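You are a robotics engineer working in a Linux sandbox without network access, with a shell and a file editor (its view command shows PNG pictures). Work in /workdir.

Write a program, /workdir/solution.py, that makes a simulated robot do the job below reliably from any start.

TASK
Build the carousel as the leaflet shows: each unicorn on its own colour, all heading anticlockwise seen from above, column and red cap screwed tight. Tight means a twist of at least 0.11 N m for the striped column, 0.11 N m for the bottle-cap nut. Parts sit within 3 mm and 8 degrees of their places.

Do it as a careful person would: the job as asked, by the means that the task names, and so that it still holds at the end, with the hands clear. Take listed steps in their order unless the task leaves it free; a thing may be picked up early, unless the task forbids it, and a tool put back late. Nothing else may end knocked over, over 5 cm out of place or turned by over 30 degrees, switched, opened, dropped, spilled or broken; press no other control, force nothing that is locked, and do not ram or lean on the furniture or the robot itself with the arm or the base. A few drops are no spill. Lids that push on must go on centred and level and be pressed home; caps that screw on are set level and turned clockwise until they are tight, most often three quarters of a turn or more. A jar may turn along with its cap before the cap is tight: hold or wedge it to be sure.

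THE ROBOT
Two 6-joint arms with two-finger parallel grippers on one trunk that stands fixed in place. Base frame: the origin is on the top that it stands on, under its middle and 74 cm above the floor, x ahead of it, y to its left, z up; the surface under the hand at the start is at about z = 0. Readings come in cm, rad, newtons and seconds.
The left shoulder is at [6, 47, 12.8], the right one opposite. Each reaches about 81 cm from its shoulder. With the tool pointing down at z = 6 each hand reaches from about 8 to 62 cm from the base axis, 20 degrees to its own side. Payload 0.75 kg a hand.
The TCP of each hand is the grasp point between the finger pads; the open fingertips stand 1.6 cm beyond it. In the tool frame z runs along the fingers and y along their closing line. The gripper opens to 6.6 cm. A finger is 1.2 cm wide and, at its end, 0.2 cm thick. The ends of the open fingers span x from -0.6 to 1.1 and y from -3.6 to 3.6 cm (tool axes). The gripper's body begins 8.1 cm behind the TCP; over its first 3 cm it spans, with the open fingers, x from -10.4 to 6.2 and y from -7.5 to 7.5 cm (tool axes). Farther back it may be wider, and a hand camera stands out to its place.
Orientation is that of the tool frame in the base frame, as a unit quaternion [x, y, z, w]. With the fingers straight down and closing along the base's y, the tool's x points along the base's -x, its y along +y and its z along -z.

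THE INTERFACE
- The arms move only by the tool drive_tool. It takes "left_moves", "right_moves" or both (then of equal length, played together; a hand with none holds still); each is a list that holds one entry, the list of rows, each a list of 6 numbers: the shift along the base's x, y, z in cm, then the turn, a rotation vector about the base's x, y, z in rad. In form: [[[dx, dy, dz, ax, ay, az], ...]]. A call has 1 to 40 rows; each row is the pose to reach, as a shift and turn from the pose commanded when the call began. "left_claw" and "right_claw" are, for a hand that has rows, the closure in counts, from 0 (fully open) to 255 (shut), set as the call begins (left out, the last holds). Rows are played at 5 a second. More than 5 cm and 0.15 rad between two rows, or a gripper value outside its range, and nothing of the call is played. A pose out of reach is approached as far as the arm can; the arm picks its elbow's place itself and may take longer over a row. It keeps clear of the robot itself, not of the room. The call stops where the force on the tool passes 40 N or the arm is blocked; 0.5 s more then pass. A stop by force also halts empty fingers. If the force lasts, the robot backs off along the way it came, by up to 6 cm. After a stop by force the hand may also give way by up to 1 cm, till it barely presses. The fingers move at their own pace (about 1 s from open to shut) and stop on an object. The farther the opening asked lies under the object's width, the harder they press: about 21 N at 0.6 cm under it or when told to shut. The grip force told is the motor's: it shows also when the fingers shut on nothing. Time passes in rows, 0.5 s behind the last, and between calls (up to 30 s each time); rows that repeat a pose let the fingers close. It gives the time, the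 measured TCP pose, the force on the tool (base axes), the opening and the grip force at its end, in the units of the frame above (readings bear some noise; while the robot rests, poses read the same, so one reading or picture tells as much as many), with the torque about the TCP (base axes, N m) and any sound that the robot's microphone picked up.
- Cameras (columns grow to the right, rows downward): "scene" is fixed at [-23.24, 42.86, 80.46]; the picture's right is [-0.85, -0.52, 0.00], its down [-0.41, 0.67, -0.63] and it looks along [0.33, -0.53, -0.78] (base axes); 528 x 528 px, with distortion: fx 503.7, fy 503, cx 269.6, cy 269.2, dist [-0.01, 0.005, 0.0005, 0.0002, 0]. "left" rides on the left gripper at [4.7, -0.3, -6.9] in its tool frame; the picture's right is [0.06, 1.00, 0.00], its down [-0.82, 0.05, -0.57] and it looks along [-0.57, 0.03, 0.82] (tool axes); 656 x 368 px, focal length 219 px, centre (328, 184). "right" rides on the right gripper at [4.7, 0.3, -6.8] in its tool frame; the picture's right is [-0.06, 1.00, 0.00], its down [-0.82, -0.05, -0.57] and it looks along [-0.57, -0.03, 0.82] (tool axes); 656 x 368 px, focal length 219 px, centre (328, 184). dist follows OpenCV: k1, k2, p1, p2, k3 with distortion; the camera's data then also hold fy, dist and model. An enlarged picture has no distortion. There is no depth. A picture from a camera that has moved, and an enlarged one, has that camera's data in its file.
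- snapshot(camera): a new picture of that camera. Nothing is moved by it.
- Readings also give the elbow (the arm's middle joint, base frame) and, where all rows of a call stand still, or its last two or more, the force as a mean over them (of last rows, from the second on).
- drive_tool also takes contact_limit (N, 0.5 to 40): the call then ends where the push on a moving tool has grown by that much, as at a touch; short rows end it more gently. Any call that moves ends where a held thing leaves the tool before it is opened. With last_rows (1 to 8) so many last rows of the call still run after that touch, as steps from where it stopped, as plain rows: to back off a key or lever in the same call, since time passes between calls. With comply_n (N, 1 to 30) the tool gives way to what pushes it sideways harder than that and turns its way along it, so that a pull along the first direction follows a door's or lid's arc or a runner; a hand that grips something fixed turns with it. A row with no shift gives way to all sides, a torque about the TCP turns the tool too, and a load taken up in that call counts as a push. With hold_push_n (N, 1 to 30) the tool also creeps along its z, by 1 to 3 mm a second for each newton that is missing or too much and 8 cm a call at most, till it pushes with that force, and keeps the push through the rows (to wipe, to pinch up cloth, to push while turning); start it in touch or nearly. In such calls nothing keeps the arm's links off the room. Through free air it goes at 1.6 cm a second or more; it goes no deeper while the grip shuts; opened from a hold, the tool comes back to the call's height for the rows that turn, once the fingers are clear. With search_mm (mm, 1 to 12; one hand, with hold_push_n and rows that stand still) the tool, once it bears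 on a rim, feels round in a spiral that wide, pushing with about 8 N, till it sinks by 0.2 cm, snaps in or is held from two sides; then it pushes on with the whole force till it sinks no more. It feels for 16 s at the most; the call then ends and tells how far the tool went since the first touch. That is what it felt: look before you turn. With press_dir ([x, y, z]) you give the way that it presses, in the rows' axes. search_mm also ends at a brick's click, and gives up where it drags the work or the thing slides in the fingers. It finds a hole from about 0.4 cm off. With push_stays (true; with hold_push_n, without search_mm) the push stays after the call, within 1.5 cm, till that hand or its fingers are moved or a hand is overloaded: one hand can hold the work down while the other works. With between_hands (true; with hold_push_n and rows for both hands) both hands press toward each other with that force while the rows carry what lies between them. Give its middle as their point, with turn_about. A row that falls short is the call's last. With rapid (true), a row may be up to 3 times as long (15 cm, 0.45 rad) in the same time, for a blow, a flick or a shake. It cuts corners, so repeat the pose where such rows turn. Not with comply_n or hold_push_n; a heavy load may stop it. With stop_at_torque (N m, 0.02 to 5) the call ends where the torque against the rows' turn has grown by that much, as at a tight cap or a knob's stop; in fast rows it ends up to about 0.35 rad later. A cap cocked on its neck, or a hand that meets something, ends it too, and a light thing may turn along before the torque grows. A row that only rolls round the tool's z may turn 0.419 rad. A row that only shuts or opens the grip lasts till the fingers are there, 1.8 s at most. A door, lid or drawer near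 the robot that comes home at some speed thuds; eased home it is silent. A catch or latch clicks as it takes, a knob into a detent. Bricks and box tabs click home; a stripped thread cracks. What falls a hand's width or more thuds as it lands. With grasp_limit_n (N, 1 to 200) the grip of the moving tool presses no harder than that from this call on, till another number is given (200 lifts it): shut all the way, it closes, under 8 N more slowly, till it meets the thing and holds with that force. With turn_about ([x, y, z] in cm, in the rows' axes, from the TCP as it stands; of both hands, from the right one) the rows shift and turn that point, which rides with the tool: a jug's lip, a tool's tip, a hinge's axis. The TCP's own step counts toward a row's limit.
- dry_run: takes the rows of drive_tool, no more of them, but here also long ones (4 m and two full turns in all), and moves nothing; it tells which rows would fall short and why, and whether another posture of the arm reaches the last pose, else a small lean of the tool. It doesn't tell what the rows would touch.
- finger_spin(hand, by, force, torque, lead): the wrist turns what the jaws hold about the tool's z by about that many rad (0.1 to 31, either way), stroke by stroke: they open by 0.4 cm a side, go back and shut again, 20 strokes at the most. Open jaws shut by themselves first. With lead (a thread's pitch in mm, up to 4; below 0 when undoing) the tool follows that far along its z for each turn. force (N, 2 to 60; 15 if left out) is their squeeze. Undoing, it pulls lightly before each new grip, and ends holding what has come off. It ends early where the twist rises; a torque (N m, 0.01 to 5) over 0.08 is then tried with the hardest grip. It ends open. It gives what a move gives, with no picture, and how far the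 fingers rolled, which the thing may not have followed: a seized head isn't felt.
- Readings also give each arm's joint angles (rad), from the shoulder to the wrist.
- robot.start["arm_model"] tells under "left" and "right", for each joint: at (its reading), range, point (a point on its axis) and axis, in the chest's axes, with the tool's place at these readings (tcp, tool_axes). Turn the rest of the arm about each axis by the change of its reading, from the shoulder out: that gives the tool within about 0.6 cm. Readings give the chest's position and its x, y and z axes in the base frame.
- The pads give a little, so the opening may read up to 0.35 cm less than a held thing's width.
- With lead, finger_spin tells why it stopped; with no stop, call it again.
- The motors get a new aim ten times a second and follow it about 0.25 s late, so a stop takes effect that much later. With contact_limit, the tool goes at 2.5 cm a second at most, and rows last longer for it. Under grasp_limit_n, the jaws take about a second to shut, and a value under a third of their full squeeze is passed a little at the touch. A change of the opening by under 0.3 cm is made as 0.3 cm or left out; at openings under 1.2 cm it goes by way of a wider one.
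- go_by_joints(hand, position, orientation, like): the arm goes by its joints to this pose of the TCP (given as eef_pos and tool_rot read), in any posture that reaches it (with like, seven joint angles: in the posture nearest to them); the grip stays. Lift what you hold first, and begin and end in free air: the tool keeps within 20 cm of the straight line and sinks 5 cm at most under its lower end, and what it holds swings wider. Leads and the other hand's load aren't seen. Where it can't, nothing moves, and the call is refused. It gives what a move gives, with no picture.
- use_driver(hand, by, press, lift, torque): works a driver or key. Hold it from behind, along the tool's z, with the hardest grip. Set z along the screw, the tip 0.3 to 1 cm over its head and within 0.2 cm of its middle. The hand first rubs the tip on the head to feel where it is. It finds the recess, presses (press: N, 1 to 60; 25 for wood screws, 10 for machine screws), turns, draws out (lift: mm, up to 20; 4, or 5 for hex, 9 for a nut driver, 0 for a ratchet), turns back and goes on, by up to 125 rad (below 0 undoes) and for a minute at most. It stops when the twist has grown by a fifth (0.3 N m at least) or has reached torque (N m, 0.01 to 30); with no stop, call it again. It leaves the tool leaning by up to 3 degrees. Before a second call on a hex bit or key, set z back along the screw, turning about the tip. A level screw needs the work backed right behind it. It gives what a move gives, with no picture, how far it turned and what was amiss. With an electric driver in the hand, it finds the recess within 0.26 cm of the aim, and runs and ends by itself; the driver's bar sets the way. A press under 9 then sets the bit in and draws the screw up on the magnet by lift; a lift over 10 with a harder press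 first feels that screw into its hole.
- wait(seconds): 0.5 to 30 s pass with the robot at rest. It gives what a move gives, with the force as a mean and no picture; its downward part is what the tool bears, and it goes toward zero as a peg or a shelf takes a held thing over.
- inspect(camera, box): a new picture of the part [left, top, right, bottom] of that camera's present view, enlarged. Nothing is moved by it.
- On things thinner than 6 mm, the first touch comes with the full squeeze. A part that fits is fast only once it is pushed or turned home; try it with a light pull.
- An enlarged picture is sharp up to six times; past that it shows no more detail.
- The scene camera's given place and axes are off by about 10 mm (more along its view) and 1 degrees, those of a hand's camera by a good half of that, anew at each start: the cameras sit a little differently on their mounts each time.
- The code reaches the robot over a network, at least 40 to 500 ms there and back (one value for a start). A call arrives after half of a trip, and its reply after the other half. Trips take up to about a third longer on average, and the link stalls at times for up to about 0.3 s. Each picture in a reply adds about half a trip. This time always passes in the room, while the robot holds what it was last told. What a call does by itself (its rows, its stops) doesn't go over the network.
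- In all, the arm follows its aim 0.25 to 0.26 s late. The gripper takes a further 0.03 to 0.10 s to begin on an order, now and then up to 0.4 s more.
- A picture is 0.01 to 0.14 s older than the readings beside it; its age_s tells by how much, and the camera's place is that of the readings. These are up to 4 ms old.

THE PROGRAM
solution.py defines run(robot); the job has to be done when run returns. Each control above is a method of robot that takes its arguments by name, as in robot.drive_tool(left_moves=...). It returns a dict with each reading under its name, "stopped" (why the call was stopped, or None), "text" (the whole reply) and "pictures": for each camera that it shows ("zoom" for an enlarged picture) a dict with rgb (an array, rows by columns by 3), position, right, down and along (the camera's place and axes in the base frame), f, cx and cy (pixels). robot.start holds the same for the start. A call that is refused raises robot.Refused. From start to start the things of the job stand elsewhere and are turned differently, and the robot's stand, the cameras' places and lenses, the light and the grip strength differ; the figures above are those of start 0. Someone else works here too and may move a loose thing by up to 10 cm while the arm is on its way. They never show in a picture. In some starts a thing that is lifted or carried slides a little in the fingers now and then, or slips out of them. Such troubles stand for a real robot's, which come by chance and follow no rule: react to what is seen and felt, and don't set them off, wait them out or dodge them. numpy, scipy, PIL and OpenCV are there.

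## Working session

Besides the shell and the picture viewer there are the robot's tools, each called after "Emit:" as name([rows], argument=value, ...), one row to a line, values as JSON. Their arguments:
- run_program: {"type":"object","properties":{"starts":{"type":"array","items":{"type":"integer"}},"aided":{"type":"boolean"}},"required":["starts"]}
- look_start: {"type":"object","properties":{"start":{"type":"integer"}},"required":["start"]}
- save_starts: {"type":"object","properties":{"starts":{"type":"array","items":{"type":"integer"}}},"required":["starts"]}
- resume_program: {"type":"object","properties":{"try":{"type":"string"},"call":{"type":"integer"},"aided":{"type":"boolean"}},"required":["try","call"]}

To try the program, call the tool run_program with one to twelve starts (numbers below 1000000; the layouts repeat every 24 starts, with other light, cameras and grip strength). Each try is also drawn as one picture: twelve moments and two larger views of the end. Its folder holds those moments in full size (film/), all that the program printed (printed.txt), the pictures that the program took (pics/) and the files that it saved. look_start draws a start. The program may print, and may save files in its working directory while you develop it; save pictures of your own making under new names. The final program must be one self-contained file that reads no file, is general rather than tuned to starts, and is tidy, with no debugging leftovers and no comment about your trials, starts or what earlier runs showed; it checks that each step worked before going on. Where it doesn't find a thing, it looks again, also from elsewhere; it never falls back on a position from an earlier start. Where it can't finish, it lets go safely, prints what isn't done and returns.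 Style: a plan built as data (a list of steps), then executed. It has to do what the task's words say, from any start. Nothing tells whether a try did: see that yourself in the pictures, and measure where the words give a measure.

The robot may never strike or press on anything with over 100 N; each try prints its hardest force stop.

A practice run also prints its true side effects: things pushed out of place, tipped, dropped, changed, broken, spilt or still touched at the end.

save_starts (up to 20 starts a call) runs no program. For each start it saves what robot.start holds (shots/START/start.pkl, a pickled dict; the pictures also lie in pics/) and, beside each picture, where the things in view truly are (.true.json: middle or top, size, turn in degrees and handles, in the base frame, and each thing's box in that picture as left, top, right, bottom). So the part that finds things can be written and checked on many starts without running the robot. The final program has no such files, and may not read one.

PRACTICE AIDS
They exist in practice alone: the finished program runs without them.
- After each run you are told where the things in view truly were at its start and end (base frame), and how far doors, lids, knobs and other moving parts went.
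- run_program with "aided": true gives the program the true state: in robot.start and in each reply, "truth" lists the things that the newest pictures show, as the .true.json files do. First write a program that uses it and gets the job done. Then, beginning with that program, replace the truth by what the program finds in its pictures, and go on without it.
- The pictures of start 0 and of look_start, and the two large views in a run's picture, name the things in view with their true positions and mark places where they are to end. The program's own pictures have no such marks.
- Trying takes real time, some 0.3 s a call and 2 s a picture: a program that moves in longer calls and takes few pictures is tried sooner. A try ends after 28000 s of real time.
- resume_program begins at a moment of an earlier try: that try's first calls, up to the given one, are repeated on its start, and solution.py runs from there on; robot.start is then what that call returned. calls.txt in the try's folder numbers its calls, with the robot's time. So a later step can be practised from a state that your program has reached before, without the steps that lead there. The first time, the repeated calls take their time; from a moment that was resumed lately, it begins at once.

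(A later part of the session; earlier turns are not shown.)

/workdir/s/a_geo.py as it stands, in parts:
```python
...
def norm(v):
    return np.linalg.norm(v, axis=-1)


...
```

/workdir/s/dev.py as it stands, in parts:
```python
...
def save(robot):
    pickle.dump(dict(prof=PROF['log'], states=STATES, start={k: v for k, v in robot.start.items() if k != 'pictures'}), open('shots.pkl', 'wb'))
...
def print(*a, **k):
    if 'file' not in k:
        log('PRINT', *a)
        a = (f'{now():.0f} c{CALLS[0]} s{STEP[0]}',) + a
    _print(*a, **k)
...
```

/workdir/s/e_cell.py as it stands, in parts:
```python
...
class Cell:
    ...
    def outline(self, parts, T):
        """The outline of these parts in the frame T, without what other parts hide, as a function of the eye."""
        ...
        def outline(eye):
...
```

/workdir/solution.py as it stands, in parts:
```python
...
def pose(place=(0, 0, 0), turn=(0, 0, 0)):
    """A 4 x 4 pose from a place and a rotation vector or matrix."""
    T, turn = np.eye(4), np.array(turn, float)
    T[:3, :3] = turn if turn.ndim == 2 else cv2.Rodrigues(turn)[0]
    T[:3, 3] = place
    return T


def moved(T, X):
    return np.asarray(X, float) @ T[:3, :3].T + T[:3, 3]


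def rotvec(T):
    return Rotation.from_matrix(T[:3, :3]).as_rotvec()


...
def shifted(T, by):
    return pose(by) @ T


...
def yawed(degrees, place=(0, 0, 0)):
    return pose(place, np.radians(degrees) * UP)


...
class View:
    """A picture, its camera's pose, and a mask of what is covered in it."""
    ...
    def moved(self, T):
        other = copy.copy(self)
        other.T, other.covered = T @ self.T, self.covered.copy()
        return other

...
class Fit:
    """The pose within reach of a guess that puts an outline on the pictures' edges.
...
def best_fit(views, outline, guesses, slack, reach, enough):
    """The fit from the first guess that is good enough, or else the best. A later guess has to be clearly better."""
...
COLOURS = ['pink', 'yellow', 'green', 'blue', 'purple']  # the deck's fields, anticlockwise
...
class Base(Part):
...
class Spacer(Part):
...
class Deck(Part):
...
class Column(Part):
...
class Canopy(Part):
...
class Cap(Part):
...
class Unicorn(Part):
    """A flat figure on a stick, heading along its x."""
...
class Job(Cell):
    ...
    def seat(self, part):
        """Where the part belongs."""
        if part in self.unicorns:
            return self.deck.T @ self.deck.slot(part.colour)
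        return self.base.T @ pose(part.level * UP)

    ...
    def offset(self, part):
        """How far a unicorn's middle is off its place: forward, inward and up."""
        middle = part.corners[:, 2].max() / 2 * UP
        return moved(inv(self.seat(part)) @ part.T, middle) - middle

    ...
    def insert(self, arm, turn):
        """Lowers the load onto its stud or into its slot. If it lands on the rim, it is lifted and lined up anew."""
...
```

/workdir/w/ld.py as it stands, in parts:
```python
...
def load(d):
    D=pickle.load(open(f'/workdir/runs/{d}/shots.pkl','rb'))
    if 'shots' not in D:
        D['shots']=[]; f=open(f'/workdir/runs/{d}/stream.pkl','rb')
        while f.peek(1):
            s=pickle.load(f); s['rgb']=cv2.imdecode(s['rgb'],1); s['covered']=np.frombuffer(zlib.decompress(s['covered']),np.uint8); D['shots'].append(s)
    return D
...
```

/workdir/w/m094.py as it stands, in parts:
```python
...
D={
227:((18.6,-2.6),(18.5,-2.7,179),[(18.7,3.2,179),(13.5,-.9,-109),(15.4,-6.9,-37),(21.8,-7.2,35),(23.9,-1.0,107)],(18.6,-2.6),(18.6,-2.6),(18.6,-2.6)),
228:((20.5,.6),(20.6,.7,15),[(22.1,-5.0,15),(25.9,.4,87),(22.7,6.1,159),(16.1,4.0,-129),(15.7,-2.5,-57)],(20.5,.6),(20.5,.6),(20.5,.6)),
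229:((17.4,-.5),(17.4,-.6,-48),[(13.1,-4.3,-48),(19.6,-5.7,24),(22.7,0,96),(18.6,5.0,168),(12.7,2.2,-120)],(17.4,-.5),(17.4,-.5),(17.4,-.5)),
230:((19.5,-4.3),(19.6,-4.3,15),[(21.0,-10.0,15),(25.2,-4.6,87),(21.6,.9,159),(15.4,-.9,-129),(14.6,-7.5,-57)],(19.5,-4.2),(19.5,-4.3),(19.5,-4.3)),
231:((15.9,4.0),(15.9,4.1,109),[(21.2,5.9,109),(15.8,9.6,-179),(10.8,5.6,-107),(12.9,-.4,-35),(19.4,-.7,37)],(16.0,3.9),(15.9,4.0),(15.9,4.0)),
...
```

```bash
cd /workdir; cat > w/m094b.py <<'E'
import pickle, glob, numpy as np
COL=['pink','yellow','green','blue','purple']
rows=[]; sizes=set(); seen=set()
for d in sorted(glob.glob('runs/09[023]_start*')):
    f=open(d+'/stream.pkl','rb'); last=[]
    while True:
        try: s=pickle.load(f)
        except Exception: break
        if s['tag'] in('views_of','see_lean') and s['truth'] and len(s['built'])>=8: last.append(s['truth'])
    for tr in last:
        by={x['name']:x for x in tr}
        dk=by.get('carousel deck'); b=by.get('carousel base')
        if not dk or not b: continue
        sizes.add(str(dk.get('size')))
        for k,c in enumerate(COL):
            u=by.get(c+' carousel unicorn')
            if not u or u['centre'][2]<8: continue
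            key=(d,c,tuple(u['centre']),tuple(dk['centre']))
            if key in seen: continue
            seen.add(key)
            rows.append((k,u['tilt'],dk['tilt'],dk['yaw'],*(np.array(u['centre'][:2])-dk['centre'][:2]),*(np.array(dk['centre'][:2])-b['centre'][:2])))
print(sizes); A=np.array(rows,float); print(len(A))
def frame(y):
    y=np.radians(y); return np.c_[np.cos(y),np.sin(y)], np.c_[np.sin(y),-np.cos(y)]
f0,o0=frame(A[:,3])
print('deck middle - base middle in deck axes, mm', 10*(A[:,6:8]*f0).sum(1).mean(), 10*(A[:,6:8]*o0).sum(1).mean())
f,o=frame(A[:,3]+72*A[:,0])
up=A[:,1]==0
# upright unicorns: r = R o + a f - d
M=np.r_[np.c_[np.ones(len(A)),0*A[:,0],-(f0*o).sum(1),-(o0*o).sum(1)][up], np.c_[0*A[:,0],np.ones(len(A)),-(f0*f).sum(1),-(o0*f).sum(1)][up]]
y=np.r_[(A[:,4:6]*o).sum(1)[up],(A[:,4:6]*f).sum(1)[up]]
x=np.linalg.lstsq(M,y,rcond=None)[0]; print('upright n',up.sum(),'R, fwd, d',x.round(3),'resid mm',(10*(y-M@x)).std().round(2))
r=A[:,4:6]+x[2]*f0+x[3]*o0
off=10*np.hypot((r*o).sum(1)-x[0],(r*f).sum(1)-x[1])
for t in np.unique(A[:,1]):
    m=A[:,1]==t; print('true tilt',t,'n',m.sum(),'off mean %.2f sd %.2f max %.2f'%(off[m].mean(),off[m].std(),off[m].max()))
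np.save('w/deckfit.npy',x)
src=open('w/m094.py').read().split('for s,')[0]; exec(src)
print()
for s,(b,d,us,*rest) in D.items():
    f0,o0=[v[0] for v in frame(np.array([d[2]]))]; c=np.array(d[:2])-x[2]*f0-x[3]*o0
    f,o=frame(d[2]+72*np.arange(5)); r=np.array(us)[:,:2]-c
    fw,ra=10*((r*f).sum(1)-x[1]),10*((r*o).sum(1)-x[0])
    print(s,'deck axis off %.1f'%(10*np.linalg.norm(c-b)),'fwd',fw.round(1),'rad',ra.round(1),'off',np.hypot(fw,ra).round(1))
E
timeout 500 python3 w/m094b.py
```

```text
{'[13.8, 13.9, 2.0]'}
500
deck middle - base middle in deck axes, mm 0.951835243251561 0.2087219340056953
upright n 174 R, fwd, d [ 5.597 -0.007  0.073 -0.   ] resid mm 0.51
true tilt 0.0 n 174 off mean 0.64 sd 0.32 max 1.54
true tilt 1.0 n 21 off mean 0.77 sd 0.43 max 1.80
true tilt 2.0 n 6 off mean 1.41 sd 0.35 max 1.98
true tilt 3.0 n 3 off mean 1.89 sd 0.52 max 2.60
true tilt 4.0 n 3 off mean 2.48 sd 0.22 max 2.73
true tilt 5.0 n 278 off mean 2.53 sd 0.48 max 3.93
true tilt 6.0 n 6 off mean 2.83 sd 0.35 max 3.18
true tilt 7.0 n 9 off mean 3.66 sd 0.39 max 4.19

227 deck axis off 1.0 fwd [-0.2 -0.4 -0.   0.7  0.8] rad [ 3.1 -2.1 -3.3 -0.6 -0.1] off [3.1 2.2 3.3 0.9 0.8]
228 deck axis off 0.9 fwd [ 0.5  0.1 -0.8  2.1  0.4] rad [ 3.  -2.2  2.4 -0.7  1.9] off [3.  2.2 2.5 2.2 1.9]
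229 deck axis off 0.7 fwd [-0.5 -0.4 -0.1 -0.6 -0.5] rad [ 0.7  0.3 -2.2  0.9 -2. ] off [0.9 0.4 2.2 1.1 2. ]
230 deck axis off 0.4 fwd [-0.4  0.2 -0.6 -0.5 -0.1] rad [ 2.7  0.8  0.2 -2.4  2.7] off [2.7 0.8 0.6 2.4 2.7]
231 deck axis off 0.4 fwd [ 0.6  0.3  0.   0.7 -0.6] rad [-0.  -0.3 -2.4 -2.3  2.7] off [0.6 0.4 2.4 2.4 2.8]
232 deck axis off 1.8 fwd [0.2 0.3 0.7 0.4 0.2] rad [-3.1  1.8  0.4 -0.   2.4] off [3.1 1.8 0.8 0.4 2.4]
233 deck axis off 0.5 fwd [-0.9 -0.2  0.   0.3 -0.8] rad [ 2.7 -0.1  0.4  2.3  0.4] off [2.8 0.2 0.4 2.3 0.9]
234 deck axis off 1.1 fwd [-0.8  0.1 -0.   0.4  0.2] rad [-2.8 -3.1 -2.7  0.9  0.2] off [2.9 3.1 2.7 1.  0.2]
235 deck axis off 1.0 fwd [-0.2  0.2  0.2  0.1 -0.6] rad [-0.9 -0.3  0.3  0.2 -2.6] off [1.  0.3 0.3 0.2 2.6]
236 deck axis off 1.3 fwd [-1.2 -0.7 -0.2 -0.3  1.9] rad [ 1.7  2.3 -2.7 -1.9  0.2] off [2.1 2.4 2.7 1.9 1.9]
237 deck axis off 0.8 fwd [ 0.5  0.1 -0.4 -0.2 -0. ] rad [-0.   2.8  2.3 -0.1 -2.3] off [0.5 2.8 2.3 0.2 2.3]
238 deck axis off 1.5 fwd [-0.6 -0.9 -0.   0.5 -0.3] rad [-0.  -0.6  0.2  0.7  0.7] off [0.6 1.  0.2 0.8 0.8]
```

```bash
cd /workdir; sed -n 1,48p s/b_vis.py; grep -n "def best_fit" -A14 s/b_vis.py; sed -n 1,62p s/e_cell.py; for s in 227 232 234; do ls runs/094_start$s/pics | grep png | tail -5 | tr '\n' ' '; echo; done; cat runs/094_start234/pics/$(ls runs/094_start234/pics | grep json | tail -1)
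```

```text
# ---------------------------------------------------------------- pictures

# Middle and half width of the hue (degrees), least and most saturation there, and its fall for each degree more.
PAINTS = {'wood': (39, 15, .26, .56, .014), 'yellow': (54, 12, .47, 1, .014), 'horn': (39, 10, .66, 1, 0),
          'green': (132, 22, .24, 1, 0), 'blue': (202, 14, .26, 1, 0), 'purple': (285, 23, .21, 1, 0),
          'pink': (337, 17, .2, .56, 0), 'red': (3, 9, .56, 1, 0), 'ribs': (2, 12, .25, 1, 0)}


def likeness(rgb, paints):
    """How well colours fit any of the named paints, from 0 to 1. A leading '!' asks for none of them."""
    if paints == 'any':
        return np.ones(rgb.shape[:-1], np.float32)
    hsv = cv2.cvtColor(np.ascontiguousarray(rgb, np.float32).reshape(-1, 1, 3), cv2.COLOR_RGB2HSV)
    h, s, v = np.moveaxis(hsv.reshape(rgb.shape), -1, 0)
    best = np.zeros_like(h)
    for name in paints.lstrip('!').split():
        if name == 'grey':
            match = ramp(s, .32, .18)
        elif name == 'white':
            match = ramp(s, .32, .18) * ramp(v, 50, 80)
        elif name == 'lit':
            match = ramp(v, 55, 75)
        elif name == 'glare':  # so bright that the cool colours cannot be told apart
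            match = .7 * ramp(v, 225, 240) * ramp(s, .06, .12) * (h > 150)
        elif name == 'black':
            match = ramp(v, 135, 95) * ramp(s * v, 45, 25)
        else:
            hue, half, least, most, fall = PAINTS[name]
            off = (h - hue + 180) % 360 - 180
            match = (ramp(np.abs(off), half + 5, half) * ramp(v, 12, 28)
                     * ramp(s + fall * off, least - .08, least + .02) * ramp(s + fall * off, most + .1, most))
        best = np.maximum(best, match)
    return 1 - best if paints[0] == '!' else best


class View:
    """A picture, its camera's pose, and a mask of what is covered in it."""

    def __init__(self, picture):
        self.image = picture['rgb'].astype(np.float32)
        self.focal, self.centre = picture['f'], np.array([picture['cx'], picture['cy']]) - .5
        axes = Rotation.from_matrix(np.c_[picture['right'], picture['down'], picture['along']])
        self.T = pose(picture['position'], axes.as_matrix())
        self.covered = np.zeros(self.image.shape[:2], np.uint8)
        self.smaller = []  # the picture at half the size, once it has been asked for

242:def best_fit(views, outline, guesses, slack, reach, enough):
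243-    """The fit from the first guess that is good enough, or else the best. A later guess has to be clearly better."""
244-    fits = []
245-    for guess in guesses:
246-        fits.append(Fit(views, outline, guess, slack, reach))
247-        if fits[-1].share > enough:
248-            break
249-    return max(fits, key=lambda fit: fit.merit * (1.15 if fit is fits[0] else 1))


# ---------------------------------------------------------------- the table and the ways about it

BOARD = .6  # the top of the boards that the parts lie on

# How the left hand looks at the base: turn from its heading, elevation and distance. The right one mirrors that.
BASE_VIEWS = [(0, 60, 28), (0, 45, 38), (50, 58, 24), (0, 82, 21), (-55, 60, 24), (-130, 88, 24), (110, 80, 26),
              (0, 55, 26)]
# How it looks over its side of the table: at x and y, toward which yaw and from which elevation.
TABLE_VIEWS = [(12, 22, -90, 68), (10, 25, -175, 60), (12, 26, 90, 75), (18, 24, -5, 60)]


class Cell:
    """Both arms, and what is known of the parts on the table."""

    def __init__(self, robot):
        readings = dict(robot.start)
        self.arms = [Arm(robot, readings, side) for side in ('left', 'right')]
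        self.base, self.deck, self.canopy, self.column = Base(), Deck(), Canopy(), Column()
        self.unicorns, self.cap, self.spacer = [Unicorn(colour) for colour in COLOURS], Cap(), Spacer()
        self.parts = [self.base, self.deck, self.canopy, self.column, *self.unicorns, self.cap, self.spacer]
        self.fixtures = [Trunk()]
        self.fixtures[0].T = pose()
        self.built = [self.base]

    def other(self, arm):
        return self.arms[arm is self.arms[0]]

    def known(self, *but):
        return [part for part in self.parts + self.fixtures if part.T is not None and part not in but]

    def gauge(self, arm, opening, skip=(), moving=True):
        """A function that tells how far the hand keeps from all else at a tool pose.

        For a hand that is moving, its load, the table and the other arm count as well."""
        load = arm.load if moving else None
        cloud = [moved(part.T, part.skin) for part in self.known(load, *skip)] + [self.other(arm).body()] * moving
        own = hand_pieces(opening) + ([moved(arm.grip, load.skin)] if load else [])
        cloud, own = np.concatenate(cloud), np.concatenate(own)
        ground = BOARD + (12.4 if self.column.T is None else 1.5) if moving else -9

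        def room(T):
            near, X = moved(inv(T), cloud[norm(cloud - moved(T, [0, 0, -7])) < 20]), moved(T, own)
            leaflet = np.maximum(30 + X[:, 2] / 3 - X[:, 0], X[:, 2] - 27.5).min()
            gaps = [4, X[:, 2].min() - ground, leaflet if leaflet > 1 else np.exp((leaflet - 1) / 6)]
            if len(near):
                gaps.append(hand_distance(near, opening).min())
                gaps += [load.distance(moved(inv(arm.grip), near)).min()] if load else []
            return min(gaps)
        return room

    def rest_pose(self, arm):
        return hand_pose((19, 28 * arm.sign, 24), -70 * arm.sign)

    def way(self, arm, goal, room):
        """Joint readings along a short way to the goal that keeps clear of everything, or None."""
        start = arm.q
        ends = [(end[:3, 3], room(end)) for end in (arm.tool_at(start), arm.tool_at(goal))]

        @cache
        def sweep(a, b):
628_zoom.png 630_zoom.png 632_zoom.png 635_zoom.png 638_zoom.png 
563_zoom.png 566_zoom.png 568_zoom.png 571_zoom.png 573_zoom.png 
592_zoom.png 596_zoom.png 598_zoom.png 601_zoom.png 603_zoom.png 
{"position": [5.99, -15.12, 16.06], "right": [-0.6465, 0.7516, 0.1312], "down": [0.2047, 0.0053, 0.9788], "along": [0.735, 0.6596, -0.1573], "f": 702.8, "cx": 311.9, "cy": 438.0, "age_s": 0.035}
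```

```bash
cd /workdir; grep -n "def outline" -A14 s/e_cell.py; grep -n "def put" -A8 s/e_cell.py; cat > w/m094c.py <<'E'
import sys, glob, json, numpy as np
sys.path.insert(0,'/workdir')
from solution import *
from PIL import Image
exec(open('w/m094.py').read().split('for s,')[0])
for s in map(int,sys.argv[1:]):
    b,d,us,*_=D[s]
    j=object.__new__(Job)
    j.base,j.deck,j.canopy,j.column=Base(),Deck(),Canopy(),Column()
    j.unicorns,j.cap,j.spacer=[Unicorn(c) for c in COLOURS],Cap(),Spacer()
    j.parts=[j.base,j.deck,j.canopy,j.column,*j.unicorns,j.cap,j.spacer]; j.fixtures=[]; j.built=list(j.parts)
    j.base.T=pose((*b,0))
    for p in (j.spacer,j.deck,j.canopy,j.column,j.cap): p.T=j.seat(p)
    j.deck.T=j.deck.T@yawed(d[2]-90)
    for p in j.unicorns: p.T=j.seat(p)
    views=[]; notes=[]
    for f in sorted(glob.glob(f'runs/094_start{s}/pics/*.png'))[-4:]:
        v=View(dict(json.load(open(f[:-3]+'json')),rgb=np.array(Image.open(f).convert('RGB'))))
        at=j.deck.T; out=j.outline([j.deck],at); R=v.T[:3,:3]
        gs=[shifted(at,R@(x,y,0)) for x in np.arange(-3,3.1,1.) for y in np.arange(-3,3.1,1.)]
        gs=sorted(gs,key=lambda g:norm(g[:3,3]-at[:3,3]))
        fit=best_fit([v],out,gs,(1.,(.08,.08,.08)),.8,.7)
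        fit=Fit([v],out,fit.T,(.5,(.05,.05,.05)),.4)
        notes.append(round(fit.share,2))
        if fit.share>.5: views.append(v.moved(inv(fit.T)))
    res=[]
    for p in j.unicorns:
        slot=j.deck.slot(p.colour)
        st=[slot@pose(turn=(a,f,0)) for f in (0,.07,-.07) for a in (0,-.08,.08)]
        fit=best_fit(views,j.outline([p],p.T),st,(.06,(.1,.1,.02)),.3,.95)
        keep=p.T; p.T=j.deck.T@fit.T
        res.append(f"{p.colour[:2]} {10*norm(j.offset(p)):.1f}mm {np.degrees(rotvec(inv(slot)@fit.T))[:2].round(1)} ({fit.share:.2f})"); p.T=keep
    print(s,notes,' | '.join(res),flush=True)
E
(timeout 200 python3 w/m094c.py 227 234 228 & timeout 200 python3 w/m094c.py 232 231 237; wait) 2>&1 | tail -20
```

```text
117:    def outline(self, parts, T):
118-        """The outline of these parts in the frame T, without what other parts hide, as a function of the eye."""
119-        bodies = [(part, inv(T) @ part.T) for part in self.known()]
120-
121:        def outline(eye):
122-            edges = []
123-            for part, local in bodies:
124-                if part in parts:
125-                    own = merged([edge.moved(local) for edge in part.outline(moved(inv(local), eye))])
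126-                    X = np.concatenate([edge.X for edge in own])
127-                    hidden = np.any([other.hides(moved(inv(L), X), moved(inv(L), eye), .04)
128-                                     for other, L in bodies if other is not part], axis=0)
129-                    for edge, gone in zip(own, np.split(hidden, np.cumsum([len(edge.X) for edge in own]))):
130-                        edge.shown &= ~gone
131-                    edges += own
132-            return edges
133-        return outline
134-
135-    def put(self, part, T):
135:    def put(self, part, T):
136-        """Notes a part's new pose. What is built moves as one."""
137-        if part in self.built and part.T is not None:
138-            move = T @ inv(part.T)
139-            for other in self.built:
140-                other.T = move @ other.T
141-        part.T = T
142-
143-    def search(self, views, part, low, high):
227 [np.float64(0.78), np.float64(0.74), np.float64(0.75), np.float64(0.8)] pi 2.5mm [4.8 0. ] (0.86) | ye 2.4mm [-4.8  0. ] (0.78) | gr 2.4mm [-4.5  0.1] (0.82) | bl 0.5mm [-0.1 -0.1] (0.84) | pu 0.4mm [ 0. -0.] (0.80)
234 [np.float64(0.71), np.float64(0.67), np.float64(0.72), np.float64(0.7)] pi 2.4mm [-4.6 -0. ] (0.73) | ye 2.4mm [-4.6 -0. ] (0.80) | gr 2.5mm [-4.8 -0. ] (0.80) | bl 0.5mm [0.1 0. ] (0.80) | pu 0.4mm [-0.1  0. ] (0.80)
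232 [np.float64(0.63), np.float64(0.55), np.float64(0.64), np.float64(0.66)] pi 2.4mm [-4.8 -0. ] (0.79) | ye 2.5mm [ 4.7 -0.1] (0.68) | gr 0.3mm [0. 0.] (0.71) | bl 0.4mm [-0.1  0. ] (0.73) | pu 2.5mm [4.7 0.1] (0.69)
231 [np.float64(0.79), np.float64(0.67), np.float64(0.65), np.float64(0.75)] pi 0.3mm [0. 0.] (0.69) | ye 0.5mm [-0.  0.] (0.74) | gr 2.5mm [-4.8  0. ] (0.69) | bl 2.3mm [-4.6  0.1] (0.80) | pu 2.6mm [ 4.8 -0.2] (0.71)
228 [np.float64(0.47), np.float64(0.39), np.float64(0.68), np.float64(0.66)] pi 2.5mm [4.6 0. ] (0.81) | ye 2.4mm [-4.6 -0.1] (0.75) | gr 2.2mm [ 3.6 -0.2] (0.93) | bl 2.5mm [0.  4.7] (0.76) | pu 2.4mm [ 4.6 -0. ] (0.74)
237 [np.float64(0.75), np.float64(0.77), np.float64(0.76), np.float64(0.65)] pi 0.4mm [0.1 0.1] (0.80) | ye 2.5mm [4.6 0.1] (0.74) | gr 2.5mm [4.7 0. ] (0.80) | bl 0.4mm [-0.2  0.1] (0.83) | pu 2.4mm [-4.7 -0.1] (0.73)
```

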